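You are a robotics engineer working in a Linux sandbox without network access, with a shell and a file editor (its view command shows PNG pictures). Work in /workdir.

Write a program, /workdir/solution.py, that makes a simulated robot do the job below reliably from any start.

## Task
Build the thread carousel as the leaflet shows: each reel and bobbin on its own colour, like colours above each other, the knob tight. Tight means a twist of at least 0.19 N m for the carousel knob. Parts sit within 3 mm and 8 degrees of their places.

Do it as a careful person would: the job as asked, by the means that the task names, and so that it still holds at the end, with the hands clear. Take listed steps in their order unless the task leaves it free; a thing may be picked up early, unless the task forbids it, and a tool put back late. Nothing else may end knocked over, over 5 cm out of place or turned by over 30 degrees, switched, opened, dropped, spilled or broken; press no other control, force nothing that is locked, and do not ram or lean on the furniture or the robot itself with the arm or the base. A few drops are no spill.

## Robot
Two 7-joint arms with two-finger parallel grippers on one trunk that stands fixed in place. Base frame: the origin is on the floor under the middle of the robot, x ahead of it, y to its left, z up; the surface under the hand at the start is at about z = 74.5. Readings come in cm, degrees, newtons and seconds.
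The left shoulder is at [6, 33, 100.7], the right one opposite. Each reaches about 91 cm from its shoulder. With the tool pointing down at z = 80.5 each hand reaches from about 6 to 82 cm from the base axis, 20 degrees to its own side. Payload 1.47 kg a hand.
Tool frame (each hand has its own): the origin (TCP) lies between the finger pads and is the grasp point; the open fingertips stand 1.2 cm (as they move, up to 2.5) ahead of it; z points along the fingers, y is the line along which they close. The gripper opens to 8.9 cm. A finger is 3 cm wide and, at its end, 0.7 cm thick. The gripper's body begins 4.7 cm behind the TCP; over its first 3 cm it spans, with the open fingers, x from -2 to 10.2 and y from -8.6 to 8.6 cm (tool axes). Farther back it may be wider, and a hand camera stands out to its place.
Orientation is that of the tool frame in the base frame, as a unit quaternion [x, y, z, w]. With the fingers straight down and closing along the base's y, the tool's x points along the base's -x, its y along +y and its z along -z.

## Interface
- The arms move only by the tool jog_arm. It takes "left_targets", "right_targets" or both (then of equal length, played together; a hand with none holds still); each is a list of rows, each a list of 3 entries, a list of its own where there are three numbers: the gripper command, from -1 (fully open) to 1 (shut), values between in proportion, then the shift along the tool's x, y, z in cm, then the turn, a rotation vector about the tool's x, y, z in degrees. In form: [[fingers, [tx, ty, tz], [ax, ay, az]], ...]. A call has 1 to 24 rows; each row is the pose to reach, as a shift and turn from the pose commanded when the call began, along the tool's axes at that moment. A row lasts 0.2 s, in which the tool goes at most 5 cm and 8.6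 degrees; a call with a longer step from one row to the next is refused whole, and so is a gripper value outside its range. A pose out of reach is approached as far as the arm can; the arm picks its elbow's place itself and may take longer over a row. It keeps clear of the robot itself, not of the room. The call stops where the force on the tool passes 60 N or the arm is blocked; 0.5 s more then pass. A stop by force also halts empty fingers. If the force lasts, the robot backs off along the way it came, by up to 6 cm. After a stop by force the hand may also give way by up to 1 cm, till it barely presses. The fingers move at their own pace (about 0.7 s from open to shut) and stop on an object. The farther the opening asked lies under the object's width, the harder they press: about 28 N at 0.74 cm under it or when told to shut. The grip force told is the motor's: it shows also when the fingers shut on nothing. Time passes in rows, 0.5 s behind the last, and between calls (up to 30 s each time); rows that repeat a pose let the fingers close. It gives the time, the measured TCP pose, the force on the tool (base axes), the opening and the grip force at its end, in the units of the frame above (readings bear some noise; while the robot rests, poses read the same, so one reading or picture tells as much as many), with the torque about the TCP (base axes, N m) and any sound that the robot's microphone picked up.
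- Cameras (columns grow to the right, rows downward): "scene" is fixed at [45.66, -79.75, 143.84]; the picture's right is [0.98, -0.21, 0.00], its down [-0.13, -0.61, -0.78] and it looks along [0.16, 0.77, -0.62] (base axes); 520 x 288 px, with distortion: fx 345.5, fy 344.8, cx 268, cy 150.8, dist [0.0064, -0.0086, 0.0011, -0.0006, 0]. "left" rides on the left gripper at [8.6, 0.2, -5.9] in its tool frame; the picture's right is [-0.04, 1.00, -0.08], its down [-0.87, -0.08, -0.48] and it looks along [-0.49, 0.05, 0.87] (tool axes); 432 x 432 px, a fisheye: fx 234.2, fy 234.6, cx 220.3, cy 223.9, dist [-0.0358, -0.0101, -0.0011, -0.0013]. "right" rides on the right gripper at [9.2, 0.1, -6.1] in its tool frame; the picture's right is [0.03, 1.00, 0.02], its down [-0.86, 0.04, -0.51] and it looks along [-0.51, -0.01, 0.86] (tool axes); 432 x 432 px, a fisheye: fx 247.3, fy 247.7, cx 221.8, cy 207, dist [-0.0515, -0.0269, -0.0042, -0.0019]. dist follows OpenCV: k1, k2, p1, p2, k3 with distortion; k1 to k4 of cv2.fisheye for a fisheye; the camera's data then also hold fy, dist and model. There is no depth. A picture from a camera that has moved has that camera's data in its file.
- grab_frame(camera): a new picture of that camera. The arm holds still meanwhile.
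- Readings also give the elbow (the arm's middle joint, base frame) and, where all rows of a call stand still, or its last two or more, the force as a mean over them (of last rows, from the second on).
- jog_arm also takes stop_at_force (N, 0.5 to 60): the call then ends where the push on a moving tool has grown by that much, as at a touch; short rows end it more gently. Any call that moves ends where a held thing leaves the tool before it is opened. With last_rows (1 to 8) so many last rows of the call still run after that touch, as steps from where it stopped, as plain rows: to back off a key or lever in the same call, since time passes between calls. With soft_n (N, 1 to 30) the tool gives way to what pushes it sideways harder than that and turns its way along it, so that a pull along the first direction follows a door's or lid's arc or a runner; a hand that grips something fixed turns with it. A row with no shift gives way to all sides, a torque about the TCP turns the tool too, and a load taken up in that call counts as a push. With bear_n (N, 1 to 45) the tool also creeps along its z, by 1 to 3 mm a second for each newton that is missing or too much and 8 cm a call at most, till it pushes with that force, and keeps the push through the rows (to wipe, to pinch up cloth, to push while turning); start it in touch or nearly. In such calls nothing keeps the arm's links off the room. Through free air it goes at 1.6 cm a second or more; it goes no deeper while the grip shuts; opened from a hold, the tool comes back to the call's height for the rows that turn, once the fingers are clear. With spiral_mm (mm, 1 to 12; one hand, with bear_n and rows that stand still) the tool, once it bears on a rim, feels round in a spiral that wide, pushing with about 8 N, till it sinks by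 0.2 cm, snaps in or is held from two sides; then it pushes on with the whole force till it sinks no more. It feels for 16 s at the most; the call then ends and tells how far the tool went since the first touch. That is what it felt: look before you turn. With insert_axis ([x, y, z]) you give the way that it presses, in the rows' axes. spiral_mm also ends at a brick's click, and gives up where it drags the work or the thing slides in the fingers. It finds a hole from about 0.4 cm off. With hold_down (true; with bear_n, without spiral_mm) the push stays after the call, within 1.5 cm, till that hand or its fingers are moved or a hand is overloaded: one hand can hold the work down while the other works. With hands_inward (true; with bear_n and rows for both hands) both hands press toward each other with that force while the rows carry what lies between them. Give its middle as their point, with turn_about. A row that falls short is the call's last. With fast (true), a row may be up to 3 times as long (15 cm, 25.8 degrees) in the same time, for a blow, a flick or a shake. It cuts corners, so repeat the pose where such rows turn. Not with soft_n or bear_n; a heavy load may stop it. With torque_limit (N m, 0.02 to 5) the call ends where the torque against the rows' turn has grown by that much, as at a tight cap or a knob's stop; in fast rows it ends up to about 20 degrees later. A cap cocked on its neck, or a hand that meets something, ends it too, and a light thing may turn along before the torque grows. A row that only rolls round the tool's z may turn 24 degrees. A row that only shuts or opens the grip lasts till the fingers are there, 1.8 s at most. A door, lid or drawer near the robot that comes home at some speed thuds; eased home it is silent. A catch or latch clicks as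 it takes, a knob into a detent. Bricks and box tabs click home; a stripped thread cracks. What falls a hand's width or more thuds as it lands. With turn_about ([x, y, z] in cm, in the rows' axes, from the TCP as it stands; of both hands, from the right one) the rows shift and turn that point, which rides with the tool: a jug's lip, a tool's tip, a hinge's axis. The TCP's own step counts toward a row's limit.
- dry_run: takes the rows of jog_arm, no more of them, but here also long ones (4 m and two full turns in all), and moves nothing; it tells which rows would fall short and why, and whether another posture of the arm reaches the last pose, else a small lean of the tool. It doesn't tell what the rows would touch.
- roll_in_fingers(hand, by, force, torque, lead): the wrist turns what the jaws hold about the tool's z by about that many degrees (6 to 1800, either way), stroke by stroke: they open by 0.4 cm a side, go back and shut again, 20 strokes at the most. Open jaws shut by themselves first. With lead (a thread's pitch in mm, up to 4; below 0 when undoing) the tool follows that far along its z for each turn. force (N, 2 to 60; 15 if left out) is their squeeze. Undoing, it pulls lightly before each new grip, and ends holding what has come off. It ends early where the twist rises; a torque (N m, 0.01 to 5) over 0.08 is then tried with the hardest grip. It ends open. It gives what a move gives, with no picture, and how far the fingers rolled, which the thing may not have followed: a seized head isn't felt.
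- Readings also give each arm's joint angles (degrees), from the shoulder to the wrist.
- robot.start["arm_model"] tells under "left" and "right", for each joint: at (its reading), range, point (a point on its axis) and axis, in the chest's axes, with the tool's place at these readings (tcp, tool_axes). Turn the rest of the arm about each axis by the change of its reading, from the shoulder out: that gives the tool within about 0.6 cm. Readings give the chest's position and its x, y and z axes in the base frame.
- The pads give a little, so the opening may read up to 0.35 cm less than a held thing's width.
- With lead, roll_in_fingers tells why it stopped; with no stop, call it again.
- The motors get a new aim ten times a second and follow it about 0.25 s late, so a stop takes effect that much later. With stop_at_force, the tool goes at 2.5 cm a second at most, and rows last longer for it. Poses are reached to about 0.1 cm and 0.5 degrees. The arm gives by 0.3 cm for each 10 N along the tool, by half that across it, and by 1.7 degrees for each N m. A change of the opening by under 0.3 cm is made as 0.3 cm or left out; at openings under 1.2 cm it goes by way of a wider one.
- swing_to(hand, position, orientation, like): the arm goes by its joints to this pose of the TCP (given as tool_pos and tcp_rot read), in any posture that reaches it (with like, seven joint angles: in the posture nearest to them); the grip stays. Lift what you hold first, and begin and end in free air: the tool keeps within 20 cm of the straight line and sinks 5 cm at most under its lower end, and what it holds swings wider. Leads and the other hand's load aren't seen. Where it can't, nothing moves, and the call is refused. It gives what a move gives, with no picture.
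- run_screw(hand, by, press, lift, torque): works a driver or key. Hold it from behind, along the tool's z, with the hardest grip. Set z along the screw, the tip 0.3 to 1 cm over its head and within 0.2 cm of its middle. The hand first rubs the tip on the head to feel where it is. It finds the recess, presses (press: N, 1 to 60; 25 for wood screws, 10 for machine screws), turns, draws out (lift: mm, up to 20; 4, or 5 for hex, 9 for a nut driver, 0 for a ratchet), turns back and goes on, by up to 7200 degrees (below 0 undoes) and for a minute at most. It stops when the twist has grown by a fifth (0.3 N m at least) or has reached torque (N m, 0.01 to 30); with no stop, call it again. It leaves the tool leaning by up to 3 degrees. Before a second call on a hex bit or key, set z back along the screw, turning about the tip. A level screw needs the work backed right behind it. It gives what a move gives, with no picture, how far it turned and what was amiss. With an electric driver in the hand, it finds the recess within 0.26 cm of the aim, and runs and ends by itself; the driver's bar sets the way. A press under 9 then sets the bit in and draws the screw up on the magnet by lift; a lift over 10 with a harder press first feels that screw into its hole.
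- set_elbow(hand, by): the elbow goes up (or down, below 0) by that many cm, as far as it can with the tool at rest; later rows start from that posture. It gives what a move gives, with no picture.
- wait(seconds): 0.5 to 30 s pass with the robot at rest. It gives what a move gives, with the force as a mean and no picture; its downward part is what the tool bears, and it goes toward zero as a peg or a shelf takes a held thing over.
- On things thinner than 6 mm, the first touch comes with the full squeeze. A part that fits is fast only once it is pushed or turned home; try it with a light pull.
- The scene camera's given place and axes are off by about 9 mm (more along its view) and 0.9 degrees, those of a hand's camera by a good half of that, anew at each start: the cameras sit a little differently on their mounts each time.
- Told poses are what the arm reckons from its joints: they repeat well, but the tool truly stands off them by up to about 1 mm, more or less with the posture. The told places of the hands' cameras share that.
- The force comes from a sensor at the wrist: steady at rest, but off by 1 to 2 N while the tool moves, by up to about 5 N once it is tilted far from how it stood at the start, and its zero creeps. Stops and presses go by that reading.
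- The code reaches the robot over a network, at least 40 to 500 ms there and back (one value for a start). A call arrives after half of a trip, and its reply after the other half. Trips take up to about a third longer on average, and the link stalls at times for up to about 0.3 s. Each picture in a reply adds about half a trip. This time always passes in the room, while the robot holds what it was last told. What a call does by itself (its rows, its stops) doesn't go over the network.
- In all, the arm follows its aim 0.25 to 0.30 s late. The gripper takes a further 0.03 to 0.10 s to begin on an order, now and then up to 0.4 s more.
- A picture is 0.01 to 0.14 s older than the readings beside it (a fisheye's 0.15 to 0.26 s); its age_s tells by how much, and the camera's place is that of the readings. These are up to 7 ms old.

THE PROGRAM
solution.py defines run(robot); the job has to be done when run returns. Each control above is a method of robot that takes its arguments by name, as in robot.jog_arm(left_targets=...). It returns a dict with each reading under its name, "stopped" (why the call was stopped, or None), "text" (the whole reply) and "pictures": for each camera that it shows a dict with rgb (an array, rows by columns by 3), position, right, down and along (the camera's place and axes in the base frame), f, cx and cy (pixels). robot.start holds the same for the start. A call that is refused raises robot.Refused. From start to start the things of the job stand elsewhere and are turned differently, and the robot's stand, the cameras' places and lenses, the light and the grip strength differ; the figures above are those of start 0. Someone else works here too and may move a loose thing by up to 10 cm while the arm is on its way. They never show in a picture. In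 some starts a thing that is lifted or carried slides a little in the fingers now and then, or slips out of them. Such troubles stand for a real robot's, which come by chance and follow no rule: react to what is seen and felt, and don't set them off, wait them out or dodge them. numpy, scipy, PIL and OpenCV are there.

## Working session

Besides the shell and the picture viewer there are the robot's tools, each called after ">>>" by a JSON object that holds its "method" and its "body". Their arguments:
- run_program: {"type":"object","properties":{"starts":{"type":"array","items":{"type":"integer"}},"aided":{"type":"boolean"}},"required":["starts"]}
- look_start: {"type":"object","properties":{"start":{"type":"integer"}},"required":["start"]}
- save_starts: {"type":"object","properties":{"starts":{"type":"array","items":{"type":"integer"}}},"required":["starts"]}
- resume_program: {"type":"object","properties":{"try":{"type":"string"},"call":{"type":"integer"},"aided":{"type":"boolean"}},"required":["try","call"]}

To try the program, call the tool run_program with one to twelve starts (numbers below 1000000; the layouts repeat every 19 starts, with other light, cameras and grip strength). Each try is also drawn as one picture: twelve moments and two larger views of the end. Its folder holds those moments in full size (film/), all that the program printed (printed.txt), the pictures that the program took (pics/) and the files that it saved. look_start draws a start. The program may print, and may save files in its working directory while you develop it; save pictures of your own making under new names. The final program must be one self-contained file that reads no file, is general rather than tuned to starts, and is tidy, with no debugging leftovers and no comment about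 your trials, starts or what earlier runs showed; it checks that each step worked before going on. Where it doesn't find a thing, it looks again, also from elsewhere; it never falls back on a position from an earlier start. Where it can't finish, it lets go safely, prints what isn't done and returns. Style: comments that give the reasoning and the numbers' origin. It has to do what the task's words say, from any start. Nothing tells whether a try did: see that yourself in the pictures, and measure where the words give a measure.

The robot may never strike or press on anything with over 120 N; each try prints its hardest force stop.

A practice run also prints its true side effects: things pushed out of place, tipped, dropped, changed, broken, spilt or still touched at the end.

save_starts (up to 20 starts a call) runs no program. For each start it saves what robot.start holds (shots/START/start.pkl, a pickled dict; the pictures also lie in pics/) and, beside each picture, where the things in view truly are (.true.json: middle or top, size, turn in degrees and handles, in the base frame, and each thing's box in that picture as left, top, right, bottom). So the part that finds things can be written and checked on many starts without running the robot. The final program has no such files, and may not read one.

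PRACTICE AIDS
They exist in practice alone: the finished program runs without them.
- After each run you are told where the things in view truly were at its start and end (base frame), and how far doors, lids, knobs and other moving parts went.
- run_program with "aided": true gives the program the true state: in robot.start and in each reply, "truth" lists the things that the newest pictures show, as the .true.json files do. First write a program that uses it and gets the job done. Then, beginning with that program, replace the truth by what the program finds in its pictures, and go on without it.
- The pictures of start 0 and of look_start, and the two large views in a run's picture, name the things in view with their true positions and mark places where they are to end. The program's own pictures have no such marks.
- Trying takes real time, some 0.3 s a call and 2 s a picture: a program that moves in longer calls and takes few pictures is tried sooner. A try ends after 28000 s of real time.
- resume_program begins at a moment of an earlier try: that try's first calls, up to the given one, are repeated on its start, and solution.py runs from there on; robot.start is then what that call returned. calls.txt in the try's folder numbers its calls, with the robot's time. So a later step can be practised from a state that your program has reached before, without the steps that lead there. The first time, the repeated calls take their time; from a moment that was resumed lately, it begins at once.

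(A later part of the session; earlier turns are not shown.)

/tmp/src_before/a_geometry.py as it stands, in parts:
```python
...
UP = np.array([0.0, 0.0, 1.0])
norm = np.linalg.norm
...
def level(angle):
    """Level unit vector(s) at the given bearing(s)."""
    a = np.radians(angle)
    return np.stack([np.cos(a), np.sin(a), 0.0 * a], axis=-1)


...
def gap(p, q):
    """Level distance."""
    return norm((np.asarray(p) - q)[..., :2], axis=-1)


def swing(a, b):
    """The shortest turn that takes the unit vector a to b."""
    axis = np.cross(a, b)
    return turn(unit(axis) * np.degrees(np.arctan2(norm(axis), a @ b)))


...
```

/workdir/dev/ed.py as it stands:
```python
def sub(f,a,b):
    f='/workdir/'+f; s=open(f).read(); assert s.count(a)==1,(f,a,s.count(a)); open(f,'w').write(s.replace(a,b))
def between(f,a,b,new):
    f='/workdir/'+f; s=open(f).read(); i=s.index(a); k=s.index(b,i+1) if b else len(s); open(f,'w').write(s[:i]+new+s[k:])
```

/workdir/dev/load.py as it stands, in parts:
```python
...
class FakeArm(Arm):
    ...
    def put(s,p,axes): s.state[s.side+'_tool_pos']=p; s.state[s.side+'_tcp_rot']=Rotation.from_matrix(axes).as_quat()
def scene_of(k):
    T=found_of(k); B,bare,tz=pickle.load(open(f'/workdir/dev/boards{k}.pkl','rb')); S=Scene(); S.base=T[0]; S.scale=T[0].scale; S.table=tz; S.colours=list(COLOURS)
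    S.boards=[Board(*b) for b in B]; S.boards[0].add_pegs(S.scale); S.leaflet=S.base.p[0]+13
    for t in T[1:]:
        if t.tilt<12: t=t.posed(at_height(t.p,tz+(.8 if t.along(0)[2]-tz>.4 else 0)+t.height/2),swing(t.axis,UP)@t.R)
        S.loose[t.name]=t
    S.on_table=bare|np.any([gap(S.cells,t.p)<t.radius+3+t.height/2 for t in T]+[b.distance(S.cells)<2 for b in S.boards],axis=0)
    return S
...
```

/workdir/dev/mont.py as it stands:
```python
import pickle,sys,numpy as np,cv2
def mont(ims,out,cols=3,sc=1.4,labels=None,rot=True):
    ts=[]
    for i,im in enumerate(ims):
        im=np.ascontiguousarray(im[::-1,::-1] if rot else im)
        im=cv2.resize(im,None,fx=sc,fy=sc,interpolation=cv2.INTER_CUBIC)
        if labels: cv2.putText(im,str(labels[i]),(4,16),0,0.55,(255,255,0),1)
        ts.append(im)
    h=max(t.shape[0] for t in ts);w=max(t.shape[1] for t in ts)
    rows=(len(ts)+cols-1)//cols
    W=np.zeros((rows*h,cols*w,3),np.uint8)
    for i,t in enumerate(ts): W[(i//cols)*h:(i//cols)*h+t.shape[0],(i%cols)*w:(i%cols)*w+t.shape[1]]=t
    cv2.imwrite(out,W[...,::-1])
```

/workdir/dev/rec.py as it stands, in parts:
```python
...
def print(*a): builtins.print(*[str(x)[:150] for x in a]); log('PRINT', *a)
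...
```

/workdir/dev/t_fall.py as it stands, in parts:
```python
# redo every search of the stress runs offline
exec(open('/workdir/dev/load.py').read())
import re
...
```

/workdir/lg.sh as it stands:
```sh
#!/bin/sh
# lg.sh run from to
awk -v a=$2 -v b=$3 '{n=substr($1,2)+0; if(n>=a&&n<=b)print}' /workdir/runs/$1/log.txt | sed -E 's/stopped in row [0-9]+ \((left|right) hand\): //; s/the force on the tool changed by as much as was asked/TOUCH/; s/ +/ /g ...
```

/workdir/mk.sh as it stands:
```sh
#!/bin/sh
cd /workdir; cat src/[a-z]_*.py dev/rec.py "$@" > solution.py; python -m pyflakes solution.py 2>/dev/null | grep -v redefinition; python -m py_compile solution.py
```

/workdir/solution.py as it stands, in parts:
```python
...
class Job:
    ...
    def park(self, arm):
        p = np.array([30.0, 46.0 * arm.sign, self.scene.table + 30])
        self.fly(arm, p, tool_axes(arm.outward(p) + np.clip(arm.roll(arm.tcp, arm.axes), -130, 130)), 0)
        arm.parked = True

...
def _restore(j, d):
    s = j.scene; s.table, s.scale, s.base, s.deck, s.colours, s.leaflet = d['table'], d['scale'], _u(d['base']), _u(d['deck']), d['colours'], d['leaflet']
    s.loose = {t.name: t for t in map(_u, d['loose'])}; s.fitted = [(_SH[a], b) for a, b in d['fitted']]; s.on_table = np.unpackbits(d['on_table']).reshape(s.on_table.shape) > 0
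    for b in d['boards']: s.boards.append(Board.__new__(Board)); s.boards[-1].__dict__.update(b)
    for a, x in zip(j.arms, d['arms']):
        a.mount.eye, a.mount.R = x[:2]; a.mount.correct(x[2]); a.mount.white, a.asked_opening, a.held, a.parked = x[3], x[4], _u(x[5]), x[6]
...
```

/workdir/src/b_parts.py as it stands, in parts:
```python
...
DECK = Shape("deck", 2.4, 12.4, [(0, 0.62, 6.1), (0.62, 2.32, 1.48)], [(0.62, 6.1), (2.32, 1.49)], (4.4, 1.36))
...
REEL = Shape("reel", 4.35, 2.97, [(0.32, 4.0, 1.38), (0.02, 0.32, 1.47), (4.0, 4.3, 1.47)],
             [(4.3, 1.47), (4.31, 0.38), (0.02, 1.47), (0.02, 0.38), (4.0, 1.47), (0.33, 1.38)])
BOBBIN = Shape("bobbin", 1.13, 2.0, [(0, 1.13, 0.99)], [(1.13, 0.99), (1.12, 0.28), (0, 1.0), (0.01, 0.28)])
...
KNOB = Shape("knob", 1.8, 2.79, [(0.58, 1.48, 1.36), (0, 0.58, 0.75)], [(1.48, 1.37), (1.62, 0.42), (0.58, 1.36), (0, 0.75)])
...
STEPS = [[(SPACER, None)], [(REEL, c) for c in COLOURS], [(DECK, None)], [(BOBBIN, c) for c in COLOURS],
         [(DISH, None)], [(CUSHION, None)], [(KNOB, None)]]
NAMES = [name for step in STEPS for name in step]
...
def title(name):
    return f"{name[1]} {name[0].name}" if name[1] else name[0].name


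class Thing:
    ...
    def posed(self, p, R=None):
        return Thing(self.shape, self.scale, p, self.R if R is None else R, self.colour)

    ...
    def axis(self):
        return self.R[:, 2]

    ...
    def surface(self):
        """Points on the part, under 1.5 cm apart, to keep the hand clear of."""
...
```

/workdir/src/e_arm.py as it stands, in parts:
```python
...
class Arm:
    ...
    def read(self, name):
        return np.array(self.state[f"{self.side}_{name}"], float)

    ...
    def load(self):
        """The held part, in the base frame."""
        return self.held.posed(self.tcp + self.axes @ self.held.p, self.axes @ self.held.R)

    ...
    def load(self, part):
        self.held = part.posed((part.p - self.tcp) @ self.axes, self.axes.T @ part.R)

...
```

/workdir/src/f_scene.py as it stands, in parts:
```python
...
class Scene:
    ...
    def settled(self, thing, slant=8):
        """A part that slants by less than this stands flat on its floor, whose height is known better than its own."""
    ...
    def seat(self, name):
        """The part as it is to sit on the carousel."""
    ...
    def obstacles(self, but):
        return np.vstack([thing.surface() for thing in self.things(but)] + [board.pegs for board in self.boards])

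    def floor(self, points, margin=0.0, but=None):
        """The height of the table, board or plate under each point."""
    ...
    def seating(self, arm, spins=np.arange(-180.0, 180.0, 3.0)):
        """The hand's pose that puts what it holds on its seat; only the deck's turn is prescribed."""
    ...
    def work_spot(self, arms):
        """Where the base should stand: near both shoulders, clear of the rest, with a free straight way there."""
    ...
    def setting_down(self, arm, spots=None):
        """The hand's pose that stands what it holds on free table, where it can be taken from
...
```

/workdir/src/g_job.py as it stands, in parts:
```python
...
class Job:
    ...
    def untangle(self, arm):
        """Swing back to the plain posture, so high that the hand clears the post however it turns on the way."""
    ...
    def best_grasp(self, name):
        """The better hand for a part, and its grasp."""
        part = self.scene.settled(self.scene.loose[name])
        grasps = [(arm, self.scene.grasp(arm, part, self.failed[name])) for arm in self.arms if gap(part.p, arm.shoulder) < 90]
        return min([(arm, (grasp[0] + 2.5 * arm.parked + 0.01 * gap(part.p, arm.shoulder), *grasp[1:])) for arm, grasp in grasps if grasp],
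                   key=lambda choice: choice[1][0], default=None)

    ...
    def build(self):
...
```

View /workdir/dev/o.png

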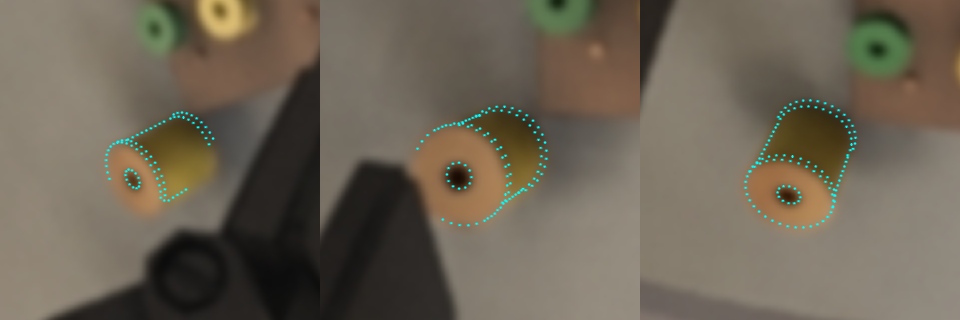

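```bash
cd /workdir && cat > dev/t_plan3.py <<'E'
# how often a fallen part has no grasp
exec(open('/workdir/dev/load.py').read())
import collections
rng=np.random.default_rng(int(sys.argv[1]))
for name in eval(sys.argv[2]):
  C=collections.Counter(); t0=time.time()
  for it in range(int(sys.argv[3])):
    S=scene_of(rng.integers(19)); j=Job.__new__(Job); j.scene=S; j.arms=[FakeArm('left'),FakeArm('right')]; j.failed={n:[] for n in NAMES}
    for a in j.arms: a.parked=False
    S.base=S.base.posed(S.work_spot(j.arms))
    if name not in S.loose: continue
    t=S.loose.pop(name)
    for step in STEPS:
        for n in step:
            if n!=name and n in S.loose and (name not in step or rng.random()<.5):
                S.loose.pop(n); S.fitted.append(n)
                if n[0] is DECK: S.deck=S.seat(n)
        if name in step: break
    O=S.obstacles(None); O=np.vstack([O]+[b.pegs-[0,0,.3] for b in S.boards])
    def free(t2):
        q=(O-t2.p)@t2.R; return not ((norm(q[:,:2],axis=1)<t2.radius)&(abs(q[:,2])<t2.height/2)).any() and gap(t2.p,S.base.p)>S.base.radius+t2.radius*.9
    while True:
        p=t.p+(S.base.p-t.p)*rng.uniform(0,.8)+rng.normal(0,4,3); p[2]=S.floor(p)+t.radius; t2=t.posed(p,swing(UP,level(rng.uniform(0,360))))
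        if free(t2) and p[0]<82: break
    d=np.cross(t2.axis,UP)*.1
    for k in range(int(rng.uniform(0,120))):   # rolls till it meets something
        n=t2.posed(t2.p+d); f=S.floor(n.p,t.radius*.9)
        if not free(n) or f+t.radius>t2.p[2]+.1 or n.p[0]>82: break
        t2=n
    t2.p[2]=S.floor(t2.p)+t.radius
    S.loose[name]=t2; line=''
    for r in range(6):
        c=j.best_grasp(name)
        if not c: line+='NOGRASP'; print(t2.p,t2.axis,round(gap(t2.p,S.base.p),1),sorted(round(gap(t2.p,o.p),1) for o in S.loose.values())[1:3]); break
        A,g=c; A.put(g[1],g[2]); A.load=S.settled(S.loose.pop(name))
        if A.held.axis[2]<-.97 and S.seating(A): line+='ok'; break
        d=S.setting_down(A)
        if not d: line+='NOSET'; break
        line+='e' if abs(A.held.axis[1])>.7 else 's'
        A.put(d[1],d[2]); t=A.load; drop=t.surface()[:,2].min()-S.table
        S.loose[name]=S.settled(t.posed(t.p-drop*UP),35); A.held=None
    C[line]+=1
  print(title(name),dict(C),round(time.time()-t0),flush=True)
E
(python dev/t_plan3.py 1 "[(REEL,'red'),(SPACER,None)]" 60 > /tmp/f1.txt 2>&1 &  python dev/t_plan3.py 2 "[(BOBBIN,'red'),(KNOB,None)]" 60 > /tmp/f2.txt 2>&1; wait); cat /tmp/f1.txt /tmp/f2.txt | sed 's/np.float64//g'
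```

```text
red reel {'sok': 49, 'esok': 8, 'ssok': 3} 147
[72.28 11.72 76.  ] [ 0.88 -0.48  0.  ] 27.4 [(5.3), (11.3)]
[57.05 15.04 75.26] [-0.53 -0.85  0.  ] 17.8 [(2.6), (9.1)]
spacer {'NOGRASP': 2, 'sok': 42, 'esok': 8, 'ssok': 8} 122
[48.44  9.21 75.67] [ 0.79 -0.61  0.  ] 9.3 [(17.2), (18.5)]
red bobbin {'sok': 50, 'esok': 8, 'NOGRASP': 1, 'ssok': 1} 160
knob {'sok': 47, 'esok': 6, 'ssok': 7} 136
```

```bash
cd /workdir && head -12 dev/e5.py; grep -n "PART" runs/015_start29/log.txt | sed -n '28,60p' | cut -d: -f2 | tr '\n' ' '; echo; grep "PART" runs/015_start30/log.txt | tail -8 | tr '\n' ' '; echo;  grep "PART" runs/015_start31/log.txt | sed -n '8,14p' | tr '\n' ' '; sed -n '58,62p' runs/015_start28/calls.txt | cut -c1-200
```

```text
def run(robot):
    state = dict(robot.start)
    L, R = Arm(robot, 'left', state), Arm(robot, 'right', state)
    table = 74.6
    def park(A):
        p = np.array([30., 46 * A.sign, 105]); A.move(p, tool_axes(A.outward(p), 0), settle=0)
    def over(A, xy, h, lean=32):
        eye = np.array([*xy, table + h]); M = tool_axes(A.outward(eye), lean)
        p = A.within_reach(eye - M @ A.mount.eye, M)
        s = A.move(p, M, settle=2)
        if s or norm(A.tcp - p) > .3: print('over', xy, s, A.tcp - p, state['text'][-300:])
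        return A.look()
[440 1089s] PART black bobbin [467 1160s] PART black bobbin [481 1196s] PART black bobbin [493 1228s] PART black bobbin [505 1259s] PART blue bobbin [519 1289s] PART orange bobbin [533 1320s] PART purple bobbin [540 1338s] PART purple bobbin [562 1382s] PART yellow bobbin [569 1400s] PART yellow bobbin [581 1429s] PART yellow bobbin [585 1437s] PART yellow bobbin [589 1446s] PART yellow bobbin [593 1454s] PART dish [600 1471s] PART dish [623 1522s] PART cushion [630 1540s] PART cushion [654 1590s] PART knob [661 1608s] PART knob 
[484 1063s] PART dish [508 1107s] PART cushion [516 1127s] PART cushion [538 1168s] PART knob [545 1183s] PART knob [579 1242s] PART knob [579 1242s] PART knob [579 1242s] PART knob 
[173 430s] PART purple reel [182 452s] PART purple reel [190 467s] PART orange reel [197 487s] PART orange reel [220 534s] PART red reel [236 577s] PART blue reel [250 610s] PART green reel 58 130.2 s jog_arm
59 130.4 s grab_frame
60 132.9 s jog_arm
61 136.6 s jog_arm
```

```bash
cd /workdir && cat > dev/res.py <<'E'

import re as _re
def _resume(robot, cases):
    """cases: {(run, call): function(job)}"""
    for (name, call), f in cases.items():
        t = float(open(f'/workdir/runs/{name}/calls.txt').read().split('\n')[call - 1].split()[1])
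        if abs(t - robot.start['time']) < 3:
            job = Job(robot); CALLS[0] = call
            st = pickle.load(open(f'/workdir/runs/{name}/states.pkl', 'rb'))
            _restore(job, st[call] if call in st else [s for s in pickle.load(open(f'/workdir/runs/{name}/shots.pkl', 'rb')) if s['call'] <= call][-1]['state'])
            try: f(job)
            except Trouble as e: print('Stopped', e)
            for arm in job.arms:
                if not arm.parked: job.park(arm)
            print([title(n) for n in NAMES if n not in job.scene.fitted], job.tight)
            return
    print('no case', robot.start['time'])
E
grep -l "def resumed" runs/*/solution.py | tail -2; grep -A22 "def resumed" $(grep -l "def resumed" runs/*/solution.py | tail -1) | cut -c1-220; ls runs | tail -20
```

```text
010_start16
010_start17
010_start18
011_start0
012_start13
012_start2
012_start4
012_start6
013_start13
013_start2
013_start6
013_start8
014_start20
014_start22
014_start24
014_start26
015_start28
015_start29
015_start30
015_start31
```

```bash
cd /workdir && cat > dev/r1.py <<'E'

def resumed(robot):
    def c28(job):
        arm = job.left; job.right.parked = True
        job.untangle(arm); print(arm.read('joint angles'))
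    def c29(job):
        job.last_seen[(BOBBIN, 'black')] = np.array([50.6, 5.7, 75.6]); STEPS[4:] = []; job.build()
    def c30(job):
        job.last_seen[(KNOB, None)] = np.array([47.63, -14.27, 86.23]); job.scene.loose.pop((REEL, 'purple'), None); STEPS[:6] = []; job.build()
    def c31(job):
        STEPS[2:] = []; job.build()
    _resume(robot, {('015_start28', 60): c28, ('015_start29', 593): c29, ('015_start30', 545): c30, ('015_start31', 337): c31})
E
./mk.sh dev/res.py dev/r1.py
```

```text
(no output)
```

>>> {"method": "resume_program", "body": {"try": "015_start28", "call": 60}}

```text
start 28: the program crashed; ended at 133 s after 0 calls; force stops 0; side effects: none; picture: runs/017_start28/film.png
truly, at the start (base frame, cm): carousel base middle [66.5, -14.0, 81.8], turned -51.0 degrees; orange cotton reel middle [61.5, 20.7, 77.2], turned 148.0 degrees; orange machine bobbin middle [78.2, 3.8, 74.8], turned 25.0 degrees; red cotton reel middle [66.4, 18.8, 77.2], turned 114.0 degrees; red machine bobbin middle [71.4, 23.3, 75.6], turned 83.0 degrees; yellow cotton reel middle [50.4, 5.4, 76.4], turned -108.0 degrees; yellow machine bobbin middle [56.3, 12.5, 75.6], turned 169.0 degrees; blue cotton reel middle [50.2, 20.3, 75.7], turned -91.0 degrees; blue machine bobbin middle [55.8, 18.7, 75.6], turned -77.0 degrees; green cotton reel middle [55.5, 8.2, 77.2], turned -29.0 degrees; green machine bobbin middle [62.4, 14.5, 75.6], turned 131.0 degrees; purple cotton reel middle [66.0, 11.5, 77.2], turned -103.0 degrees; purple machine bobbin middle [58.8, 26.3, 75.6], turned 88.0 degrees; black cotton reel middle [78.7, 10.6, 76.4], turned 44.0 degrees; black machine bobbin middle [53.1, 15.6, 75.6], turned -52.0 degrees; wooden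 spacer middle [69.9, 3.9, 78.8], turned -149.0 degrees
truly, at the end (base frame, cm): carousel base middle [66.5, -14.0, 81.8], turned -51.0 degrees; orange cotton reel middle [61.5, 20.7, 77.2], turned 148.0 degrees; orange machine bobbin middle [78.2, 3.8, 74.8], turned 25.0 degrees; red cotton reel middle [66.4, 18.8, 77.2], turned 114.0 degrees; red machine bobbin middle [71.4, 23.3, 75.6], turned 83.0 degrees; yellow cotton reel middle [50.4, 5.4, 76.4], turned -108.0 degrees; yellow machine bobbin middle [56.3, 12.5, 75.6], turned 169.0 degrees; blue cotton reel middle [50.2, 20.3, 75.7], turned -91.0 degrees; blue machine bobbin middle [55.8, 18.7, 75.6], turned -77.0 degrees; green cotton reel middle [55.5, 8.2, 77.2], turned -29.0 degrees; green machine bobbin middle [62.4, 14.5, 75.6], turned 131.0 degrees; purple cotton reel middle [66.0, 11.5, 77.2], turned -103.0 degrees; purple machine bobbin middle [58.8, 26.3, 75.6], turned 88.0 degrees; black cotton reel middle [78.7, 10.6, 76.4], turned 44.0 degrees; black machine bobbin middle [53.1, 15.6, 75.6], turned -52.0 degrees; wooden spacer middle [69.9, 3.9, 78.8], turned -149.0 degrees
real 0 cpu 0
Traceback (most recent call last):
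  File "solution.py", line 1764, in run
    (resumed if 'resumed' in globals() else _run)(robot)
    ~~~~~~~~~~~~~~~~~~~~~~~~~~~~~~~~~~~~~~~~~~~~~^^^^^^^
  File "solution.py", line 1796, in resumed
    _resume(robot, {('015_start28', 60): c28, ('015_start29', 593): c29, ('015_start30', 545): c30, ('015_start31', 337): c31})
    ~~~~~~~^^^^^^^^^^^^^^^^^^^^^^^^^^^^^^^^^^^^^^^^^^^^^^^^^^^^^^^^^^^^^^^^^^^^^^^^^^^^^^^^^^^^^^^^^^^^^^^^^^^^^^^^^^^^^^^^^^^^
  File "solution.py", line 1775, in _resume
    job = Job(robot); CALLS[0] = call
  File "solution.py", line 1743, in g
    r = f(*a, **k)
  File "solution.py", line 1216, in __init__
    self.left, self.right = self.arms = [Arm(robot, side, state) for side in ("left", "right")]
                                         ~~~^^^^^^^^^^^^^^^^^^^^
  File "solution.py", line 821, in __init__
    self.mount = Mount(robot.start["pictures"][side], self.tcp, self.axes)
                       ~~~~~~~~~~~~~~~~~~~~~~~^^^^^^
KeyError: 'left'
```

```bash
cd /workdir && python - <<'E'
exec(open('/workdir/dev/ed.py').read())
sub('dev/res.py',"            job = Job(robot);","            robot.start['pictures'] = {s: robot.grab_frame(camera=s)['pictures'][s] for s in ('left', 'right')}\n            job = Job(robot);")
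E
./mk.sh dev/res.py dev/r1.py
```

```text
(no output)
```

>>> {"method": "resume_program", "body": {"try": "015_start28", "call": 60}}

```text
start 28: the program ran to its end; ended at 142 s after 5 calls; force stops 0; side effects: none; picture: runs/018_start28/film.png
truly, at the start (base frame, cm): carousel base middle [66.5, -14.0, 81.8], turned -51.0 degrees; orange cotton reel middle [61.5, 20.7, 77.2], turned 148.0 degrees; orange machine bobbin middle [78.2, 3.8, 74.8], turned 25.0 degrees; red cotton reel middle [66.4, 18.8, 77.2], turned 114.0 degrees; red machine bobbin middle [71.4, 23.3, 75.6], turned 83.0 degrees; yellow cotton reel middle [50.4, 5.4, 76.4], turned -108.0 degrees; yellow machine bobbin middle [56.3, 12.5, 75.6], turned 169.0 degrees; blue cotton reel middle [50.2, 20.3, 75.7], turned -91.0 degrees; blue machine bobbin middle [55.8, 18.7, 75.6], turned -77.0 degrees; green cotton reel middle [55.5, 8.2, 77.2], turned -29.0 degrees; green machine bobbin middle [62.4, 14.5, 75.6], turned 131.0 degrees; purple cotton reel middle [66.0, 11.5, 77.2], turned -103.0 degrees; purple machine bobbin middle [58.8, 26.3, 75.6], turned 88.0 degrees; black cotton reel middle [78.7, 10.6, 76.4], turned 44.0 degrees; black machine bobbin middle [53.1, 15.6, 75.6], turned -52.0 degrees; wooden spacer middle [69.9, 3.9, 78.8], turned -149.0 degrees
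truly, at the end (base frame, cm): carousel base middle [66.5, -14.0, 81.8], turned -51.0 degrees; orange cotton reel middle [61.5, 20.7, 77.2], turned 148.0 degrees; orange machine bobbin middle [78.2, 3.8, 74.8], turned 25.0 degrees; red cotton reel middle [66.4, 18.8, 77.2], turned 114.0 degrees; red machine bobbin middle [71.4, 23.3, 75.6], turned 83.0 degrees; yellow cotton reel middle [50.4, 5.4, 76.4], turned -108.0 degrees; yellow machine bobbin middle [56.3, 12.5, 75.6], turned 169.0 degrees; blue cotton reel middle [50.2, 20.3, 75.7], turned -91.0 degrees; blue machine bobbin middle [55.8, 18.7, 75.6], turned -77.0 degrees; green cotton reel middle [55.5, 8.2, 77.2], turned -29.0 degrees; green machine bobbin middle [62.4, 14.5, 75.6], turned 131.0 degrees; purple cotton reel middle [66.0, 11.5, 77.2], turned -103.0 degrees; purple machine bobbin middle [58.8, 26.3, 75.6], turned 88.0 degrees; black cotton reel middle [78.7, 10.6, 76.4], turned 44.0 degrees; black machine bobbin middle [53.1, 15.6, 75.6], turned -52.0 degrees; wooden spacer middle [69.9, 3.9, 78.8], turned -149.0 degrees
[ 21.7 -10.   -0.9 108.8  -0.3  81.2   2. ]
['spacer', 'red reel', 'orange reel', 'yellow reel', 'green reel', 'blue reel', 'purple reel', 'black reel', 'deck', 'red bobbin', 'orange bobbin', 'y False
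real 7 cpu 0
```

```bash
cd /workdir && cut -c1-250 runs/018_start28/log.txt
```

```text
[61 135s]    l c28.untangle [ 46.06  18.03 108.2 ] h-19 l0 w8.88 F [-0.1 -0.3  0.2] Tz -0.02 J126,24,-120,108,21,86,-17 
[62 138s]    l c28.untangle [ 45.98  18.   108.2 ] h-19 l0 w8.88 F [-0.1 -0.2 -0.1] Tz -0.01 J22,-10,-1,109,0,81,2 hand=left position=[46.0, 18.0, 108.23758426841721] like=[20.560755494113554, 0.0, 0.0, 110.0, 0.0, 70.0, 1.5735607250441035] orientati
[62 138s] PRINT [ 21.7 -10.   -0.9 108.8  -0.3  81.2   2. ]
[63 142s]    l _resume.park [ 30.1   46.07 104.25] h30 l0 w8.88 F [ 0.1 -0.3  0.1] Tz -0.02 J-4,-43,-17,139,-12,83,15 
[63 142s] PRINT ['spacer', 'red reel', 'orange reel', 'yellow reel', 'green reel', 'blue reel', 'purple reel', 'black reel', 'deck', 'red bobbin', 'orange bobbin', 'yellow bobbin', 'green bobbin', 'blue bobbin', 'purple bobbin', 'black bobbin', 'dish
```

>>> {"method": "resume_program", "body": {"try": "015_start31", "call": 337}}

```text
start 31: the program ran to its end; ended at 900 s after 37 calls; force stops 0; side effects: none; picture: runs/019_start31/film.png
truly, at the start (base frame, cm): carousel base middle [65.0, -6.2, 82.9], turned -97.0 degrees; orange cotton reel middle [75.2, 10.3, 78.1], turned 148.0 degrees; orange machine bobbin middle [56.9, 16.9, 75.7], turned -79.0 degrees; green cotton reel middle [83.1, 21.0, 78.1], turned 136.0 degrees; green machine bobbin middle [60.9, 17.8, 76.5], turned -168.0 degrees; yellow cotton reel middle [84.5, 4.6, 77.3], turned 88.0 degrees; yellow machine bobbin middle [62.2, 23.0, 76.5], turned 0.0 degrees; purple cotton reel middle [76.4, 17.4, 78.1], turned -112.0 degrees; purple machine bobbin middle [65.0, 26.8, 76.5], turned -136.0 degrees; red cotton reel middle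 [66.9, 34.0, 77.3], turned -137.0 degrees; red machine bobbin middle [76.8, 25.6, 76.5], turned 22.0 degrees; blue cotton reel middle [66.4, 16.0, 78.1], turned 64.0 degrees; blue machine bobbin middle [57.7, 23.7, 75.7], turned 105.0 degrees; black cotton reel middle [85.2, 12.5, 77.3], turned -66.0 degrees; black machine bobbin middle [70.5, 22.8, 76.5], turned -77.0 degrees; wooden spacer middle [70.9, 8.0, 79.8], turned -34.0 degrees
truly, at the end (base frame, cm): 
['deck', 'red bobbin', 'orange bobbin', 'yellow bobbin', 'green bobbin', 'blue bobbin', 'purple bobbin', 'black bobbin', 'dish', 'cushion', 'knob'] False
real 109 cpu 4
```

>>> {"method": "resume_program", "body": {"try": "015_start29", "call": 593}}

```text
start 29: the program ran to its end; ended at 1788 s after 136 calls; force stops 0; side effects: none; picture: runs/020_start29/film.png
truly, at the start (base frame, cm): carousel base middle [57.1, -1.2, 82.3], turned 157.0 degrees; orange cotton reel middle [56.2, 21.5, 77.7], turned -8.0 degrees; orange machine bobbin middle [52.5, 27.6, 76.1], turned -95.0 degrees; red cotton reel middle [73.5, 34.8, 76.9], turned 73.0 degrees; red machine bobbin middle [46.3, 23.7, 76.1], turned -132.0 degrees; yellow cotton reel middle [73.2, 12.3, 76.9], turned -106.0 degrees; yellow machine bobbin middle [67.4, 30.5, 76.1], turned -161.0 degrees; blue cotton reel middle [63.2, 32.6, 77.7], turned 105.0 degrees; blue machine bobbin middle [45.1, 28.6, 76.1], turned 96.0 degrees; green cotton reel middle [57.3, 27.4, 77.7], turned 9.0 degrees; green machine bobbin middle [47.3, 18.4, 76.1], turned -68.0 degrees; purple cotton reel middle [57.0, 34.5, 77.7], turned 137.0 degrees; purple machine bobbin middle [48.9, 29.4, 76.1], turned 56.0 degrees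; black cotton reel middle [53.8, 38.8, 76.9], turned -22.0 degrees; black machine bobbin middle [53.6, 18.8, 76.1], turned -158.0 degrees; wooden spacer middle [59.2, 16.9, 79.3], turned -103.0 degrees
truly, at the end (base frame, cm): carousel base middle [44.4, -2.0, 82.3], turned 142.0 degrees; orange cotton reel middle [47.9, 2.4, 78.5], turned 41.0 degrees; orange machine bobbin middle [47.3, 1.3, 85.1], turned 15.0 degrees; red cotton reel middle [43.2, 3.4, 78.5], turned -112.0 degrees; red machine bobbin middle [43.6, 2.3, 85.1], turned 56.0 degrees; yellow cotton reel middle [39.3, 0.3, 78.5], turned 131.0 degrees; yellow machine bobbin middle [40.4, 0.1, 85.1], turned 63.0 degrees; blue cotton reel middle [39.4, -4.6, 78.5], turned -92.0 degrees; blue machine bobbin middle [40.3, -3.7, 85.1], turned 89.0 degrees; green cotton reel middle [43.3, -7.6, 78.5], turned -101.0 degrees; green machine bobbin middle [43.2, -6.3, 85.1], turned 24.0 degrees; purple cotton reel middle [48.0, -6.4, 78.5], turned 146.0 degrees; purple machine bobbin middle [46.9, -5.7, 85.1], turned -11.0 degrees; black cotton reel middle [50.0, -2.0, 78.5], turned -105.0 degrees; black machine bobbin middle [48.9, -2.3, 85.1], turned -145.0 degrees; wooden spacer middle [44.4, -2.0, 80.1], turned -48.0 degrees
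The black bobbin: the fingers met something
The black bobbin: it is no longer there
The black bobbin: the fingers met something
The black bobbin: it is no longer there
The black bobbin: it is no longer there
The black bobbin: it slipped out
['dish', 'cushion', 'knob'] False
real 413 cpu 42
```

>>> {"method": "resume_program", "body": {"try": "015_start30", "call": 545}}

```text
start 30: the program ran to its end; ended at 1454 s after 50 calls; force stops 0; side effects: tc reel purple was dropped, not set down; picture: runs/021_start30/film.png
truly, at the start (base frame, cm): carousel base middle [59.8, 5.8, 83.1], turned -168.0 degrees; red cotton reel middle [75.3, 43.5, 77.7], turned -53.0 degrees; red machine bobbin middle [55.0, 22.0, 76.8], turned -77.0 degrees; green cotton reel middle [70.0, 19.6, 78.4], turned 103.0 degrees; green machine bobbin middle [57.2, 28.5, 76.8], turned -170.0 degrees; yellow cotton reel middle [63.4, 34.4, 78.4], turned -12.0 degrees; yellow machine bobbin middle [52.1, 34.2, 76.8], turned 64.0 degrees; blue cotton reel middle [47.0, 39.5, 77.7], turned -82.0 degrees; blue machine bobbin middle [68.6, 37.4, 76.8], turned 149.0 degrees; orange cotton reel middle [61.6, 28.1, 78.4], turned -104.0 degrees; orange machine bobbin middle [76.4, 28.1, 76.1], turned 52.0 degrees; purple cotton reel middle [65.8, 27.2, 78.4], turned -23.0 degrees; purple machine bobbin middle [51.9, 27.8, 76.8], turned -93.0 degrees; black cotton reel middle [74.5, 37.8, 77.7], turned -122.0 degrees; black machine bobbin middle [56.8, 33.9, 76.8], turned -52.0 degrees; wooden spacer middle [77.7, 20.1, 79.3], turned 162.0 degrees
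truly, at the end (base frame, cm): carousel base middle [47.3, 0.4, 83.1], turned -162.0 degrees; red cotton reel middle [45.5, 5.7, 79.2], turned 26.0 degrees; red machine bobbin middle [45.9, 4.7, 85.8], turned 20.0 degrees; green cotton reel middle [42.1, 2.4, 79.2], turned -20.0 degrees; green machine bobbin middle [43.2, 2.1, 85.8], turned -17.0 degrees; yellow cotton reel middle [42.5, -2.5, 79.2], turned -126.0 degrees; yellow machine bobbin middle [43.5, -1.8, 85.8], turned 137.0 degrees; blue cotton reel middle [46.5, -5.2, 79.2], turned -150.0 degrees; blue machine bobbin middle [46.6, -3.9, 85.8], turned -174.0 degrees; orange cotton reel middle [51.1, -3.7, 79.2], turned -156.0 degrees; orange machine bobbin middle [50.3, -2.7, 85.8], turned -11.0 degrees; purple cotton reel middle [66.1, 28.9, 77.7], turned -17.0 degrees; purple machine bobbin middle [51.6, 0.8, 85.8], turned 10.0 degrees; black cotton reel middle [50.4, 5.1, 79.2], turned 109.0 degrees; black machine bobbin middle [49.7, 4.1, 85.8], turned 87.0 degrees; wooden spacer middle [47.3, 0.4, 80.8], turned -162.0 degrees
['purple reel'] True
real 783 cpu 6
```

```bash
cd /workdir && ./lg.sh 020_start29 593 760 | grep -v "look \|scan\|look_from\|park" | cut -c1-150 | grep -v "w8.8" | sed -n '1,200p' | grep -v "insert\|track deck"
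```

```text
[603] found black bobbin 0.40 [50.57 5.68 75.6] at [50.57 5.68 75.6] tilt 91.6
[603] PART yellow bobbin
[604] l pick.travel [62.5 18.21 83.6] h-129 l45 w2.88 F [0.8 0.9 0.4] Tz 0.03 
[605] track yellow bobbin 1 sc 0.75 moved [0.04 -0.04 0.] -1.0 at [61.89 17.36 76.5] tilt 88.7
[606] l pick.lower [62.57 18.11 78.63] h-129 l45 w2.88 F [0.6 0.9 0.7] Tz 0.05 
[607] track yellow bobbin 1 sc 0.77 moved [-0.01 0.05 -0.] -0.5 at [61.88 17.42 76.5] tilt 89.2
[607] track yellow bobbin 2 sc 0.75 moved [-0.01 0.03 -0.] -0.7 at [61.87 17.39 76.5] tilt 88.9
[608] l pick.jaws [62.57 18.11 78.65] h-129 l45 w1.16 F [0.7 0.9 0.8] Tz 0.04 
[609] l set_down.travel [50.39 41.92 81.67] h-129 l0 w1.16 F [0.5 0.7 -0.5] Tz 0.03 
[610] load sc 0.70 [-0.88 0.03 2.23] at [50.92 42.61 79.44] tilt 89.8 | sc 0.34 [-1.51 -0.03 2.73] at [51.36 43.06 78.93] tilt 89.8
[611] l set_down.lower [50.43 41.9 77.9] h-129 l0 w1.16 F [0.7 0.9 0.1] Tz 0.03 TOUCH
[612] l let_go.jaws [50.44 41.9 77.9] h-129 l0 w2.6 F [0.8 1. -0.3] Tz 0.03 
[613] l let_go.move [50.45 41.91 81.88] h-129 l0 w2.6 F [0.4 0.4 0.3] 
[613] PART yellow bobbin
[614] l pick.travel [49.81 43.52 83.61] h-39 l55 w3.8 F [0.2 1.7 -0.1] Tz -0.16 
[615] track yellow bobbin 1 sc 0.68 moved [-0.01 -0.03 0.] 0.2 at [50.96 42.59 75.63] tilt 90.7
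[616] l pick.lower [49.87 43.5 77.6] h-39 l55 w3.8 F [-0.2 1.3 0.3] Tz -0.08 
[617] track yellow bobbin 1 sc 0.65 moved [-0.06 -0.05 0.] 0.4 at [50.9 42.54 75.63] tilt 90.6
[617] track yellow bobbin 2 sc 0.65 moved [-0. 0.01 0.01] 0.2 at [50.96 42.6 75.64] tilt 90.6
[618] l pick.jaws [49.87 43.5 77.61] h-39 l55 w1.88 F [-0.1 1.5 0.2] Tz -0.12 
[619] l set_down.travel [52.02 41.66 81.58] h-39 l16 w1.88 F [0.3 0.3 0.3] Tz 0.03 
[620] load sc 0.95 [-0.76 -0.02 2.29] at [50.98 42.52 79.58] tilt 20.0 | sc 0.98 [-0.89 0. 2.39] at [50.84 42.59 79.52] tilt 20.0
[621] l set_down.lower [52.08 41.63 77.59] h-39 l16 w1.88 F [0.2 0.1 0.6] Tz 0.04 TOUCH
[622] l let_go.jaws [52.08 41.63 77.59] h-39 l16 w3.52 F [0.4 0.3 0.3] Tz 0.04 
[623] l let_go.move [52.05 41.66 81.61] h-39 l16 w3.52 F [0.4 0.2 -0.1] Tz 0.04 
[623] PART yellow bobbin
[624] l pick.travel [51.05 42.51 83.6] h-38 l0 w3.8 F [0.4 0.7 -0.1] Tz 0.02 
[625] track yellow bobbin 1 sc 0.88 moved [-0.09 -0.09 0.] 0.0 at [50.95 42.41 75.2] tilt 0.0
[626] l pick.lower [50.96 42.42 77.45] h-37 l0 w3.8 F [0.3 0.8 0.] Tz 0.03 
[627] track yellow bobbin 1 sc 0.76 moved [-0.09 0.07 0.] 0.0 at [50.87 42.48 75.2] tilt 0.0
[627] track yellow bobbin 2 sc 0.76 moved [-0.04 0.04 0.] 0.0 at [50.92 42.45 75.2] tilt 0.0
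[628] l pick.jaws [50.97 42.42 77.46] h-37 l0 w1.93 F [0.4 0.6 0.1] Tz 0.03 
[630] load sc 0.59 [-0.1 0.01 2.26] at [40.15 0.04 91.52] tilt 0.3 | sc 0.61 [0.14 -0. 2.06] at [39.92 0.03 91.72] tilt 0.3
[632] load sc 0.59 [-0.13 0.02 2.26] at [40.45 -0.11 87.66] tilt 0.2 | sc 0.63 [0.1 0.01 2.06] at [40.22 -0.13 87.86] tilt 0.2
[634] l push_home.lower [40.38 -0.22 87.15] h-179 l1 w1.93 F [0.6 0.8 2.5] Tz 0.02 
[635] l let_go.jaws [40.34 -0.18 87.07] h-179 l1 w2.72 F [0.3 0.8 0.2] Tz 0.03 
[636] l let_go.move [40.37 -0.18 91.01] h-179 l1 w2.72 F [0.3 0.9 0.3] Tz 0.03 
[637] track yellow bobbin 1 sc 0.57 moved [-0.1 0.07 0.] -0.0 at [40.44 -0.14 84.99] tilt 0.0
[637] PART black bobbin
[638] l pick.travel [51.8 5.88 83.66] h-171 l50 w3.8 F [0.3 -0.1 0.5] Tz 0.04 
[639] track black bobbin 1 sc 0.34 moved [0.05 -0.05 -0.] 1.4 at [50.62 5.64 75.6] tilt 89.3
[640] l pick.lower [51.99 5.89 78.] h-171 l50 w3.8 F [1.2 0.6 1.2] Tz 0.08 TOUCH
[641] l pick.move [52. 5.88 78.12] h-171 l50 w3.8 F [0.7 0.5 0.8] Tz 0.09 
[641] PRINT The black bobbin: the fingers met something
[650] found black bobbin 0.41 [50.59 5.66 75.65] at [50.59 5.66 75.65] tilt 90.6
[650] PART black bobbin
[651] l pick.travel [50.38 6.75 83.66] h-81 l45 w2.16 F [0.5 1.6 0.3] Tz -0.04 
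[652] track black bobbin 1 sc 0.33 moved [-0.04 0. -0.] -0.3 at [50.54 5.66 75.65] tilt 87.7
[653] l pick.lower [50.34 6.71 78.08] h-81 l45 w2.16 F [0.4 1.5 0.2] Tz -0.03 
[654] track black bobbin 1 sc 0.25 moved [-0. -0.34 -0.01] 0.7 at [50.54 5.33 75.64] tilt 86.8
[654] PRINT The black bobbin: it is no longer there
[662] found black bobbin 0.42 [49.01 -1.52 84.92] at [49.01 -1.52 84.92] tilt 14.1
[662] PART black bobbin
[663] l pick.travel [48.55 -1.99 91.4] h-30 l14 w3.16 F [0.3 0.4 -0.2] 
[664] track black bobbin 1 sc 0.32 moved [0.06 -0.74 -0.] 0.2 at [49.07 -2.26 84.92] tilt 14.1
[665] l pick.lower [48.77 -2.82 87.89] h-30 l13 w3.16 F [0.3 0.5 0.6] Tz 0.02 TOUCH
[666] l pick.move [48.76 -2.84 88.] h-30 l14 w3.16 F [0.2 0.4 0.3] 
[666] PRINT The black bobbin: the fingers met something
[674] found black bobbin 0.50 [43.78 -2.28 85.54] at [43.78 -2.28 85.54] tilt 0.0
[674] PART black bobbin
[675] l pick.travel [43.78 -2.35 91.29] h45 l0 w3.8 F [0.1 0.7 -0.1] Tz 0.03 
[676] track black bobbin 1 sc 0.27 moved [-0.44 -0.34 -0.] -0.0 at [43.34 -2.62 85.01] tilt 0.0
[676] PRINT The black bobbin: it is no longer there
[684] found black bobbin 0.62 [50.61 5.67 75.58] at [50.61 5.67 75.58] tilt 87.8
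[684] PART black bobbin
[685] l pick.travel [51.82 5.83 83.57] h-172 l50 w3.08 F [0.2 0.5 0.4] Tz 0.09 
[686] track black bobbin 1 sc 0.07 moved [0.48 0.06 -0.] -0.8 at [51.09 5.73 75.58] tilt 90.3
[686] PRINT The black bobbin: it is no longer there
[695] found black bobbin 0.40 [50.59 5.69 75.6] at [50.59 5.69 75.6] tilt 90.7
[695] PART black bobbin
[696] l pick.travel [51.77 5.86 83.62] h-171 l50 w3.12 F [0. 0.8 0.6] Tz 0.12 
[697] l pick.travel [51.87 5.95 83.7] h-171 l50 w3.12 F [0.3 0.6 0.4] Tz 0.11 
[698] track black bobbin 1 sc 0.34 moved [0.06 -0.01 -0.] 1.1 at [50.65 5.67 75.6] tilt 89.8
[699] l pick.lower [51.96 5.88 77.88] h-171 l50 w3.12 F [2.3 1.4 1.3] Tz 0.14 
[700] track black bobbin 1 sc 0.36 moved [-0.01 0.01 -0.] 2.4 at [50.64 5.68 75.6] tilt 88.9
[700] track black bobbin 2 sc 0.36 moved [-0.02 0. -0.01] 0.4 at [50.63 5.67 75.6] tilt 89.8
[701] l pick.jaws [51.89 5.84 77.86] h-171 l50 w1.88 F [0. 0.5 0.7] Tz 0.1 
[702] l set_down.travel [50.69 23.53 84.79] h-14 l19 w1.88 F [0.5 0.8 0.4] Tz 0.05 
[703] l set_down.travel [49.75 39.18 84.65] h124 l14 w0.84 F [0.4 1.1 -0.5] Tz -0.02 the held thing left the tool
[703] PRINT The black bobbin: it slipped out
[711] found black bobbin 0.74 [41.87 56.36 75.25] at [41.87 56.36 75.25] tilt 0.0
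[711] PART black bobbin
[712] l pick.travel [41.8 56.28 83.59] h0 l0 w3.76 F [0.2 0.7 0.2] Tz 0.02 
[713] track black bobbin 1 sc 0.94 moved [-0.07 -0.05 0.] -0.0 at [41.8 56.31 75.2] tilt 0.0
[714] l pick.lower [41.84 56.37 77.49] h0 l0 w3.76 F [0.2 0.8 0.1] Tz 0.03 
[715] track black bobbin 1 sc 0.87 moved [-0.05 -0.02 0.] 0.0 at [41.75 56.29 75.2] tilt 0.0
[715] track black bobbin 2 sc 0.88 moved [-0.02 -0.01 0.] 0.0 at [41.78 56.3 75.2] tilt 0.0
[716] l pick.jaws [41.85 56.37 77.41] h0 l0 w2.0 F [0.2 0.7 -0.3] Tz 0.03 
[719] load sc 0.72 [-0.09 0.07 2.21] at [49.01 -1.82 91.5] tilt 0.3 | sc 0.69 [0.13 0.05 2.01] at [49.23 -1.88 91.7] tilt 0.3
[721] load sc 0.73 [-0.18 0.05 2.21] at [48.67 -2.15 87.62] tilt 0.4 | sc 0.73 [-0.18 0.05 2.21] at [48.67 -2.15 87.62] tilt 0.4
[723] l push_home.lower [48.92 -2.29 87.16] h-21 l0 w2.0 F [0. 0.9 0.8] Tz 0.02 TOUCH
[724] l let_go.jaws [48.92 -2.29 87.17] h-21 l0 w2.72 F [0.1 0.8 0.2] Tz 0.02 
[725] l let_go.move [48.92 -2.29 91.19] h-21 l0 w2.72 F [0.1 0.5 -0.1] 
[726] track black bobbin 1 sc 0.76 moved [0.14 -0.02 0.] -0.0 at [48.8 -2.29 84.99] tilt 0.0
[727] PRINT ['dish', 'cushion', 'knob'] False
```

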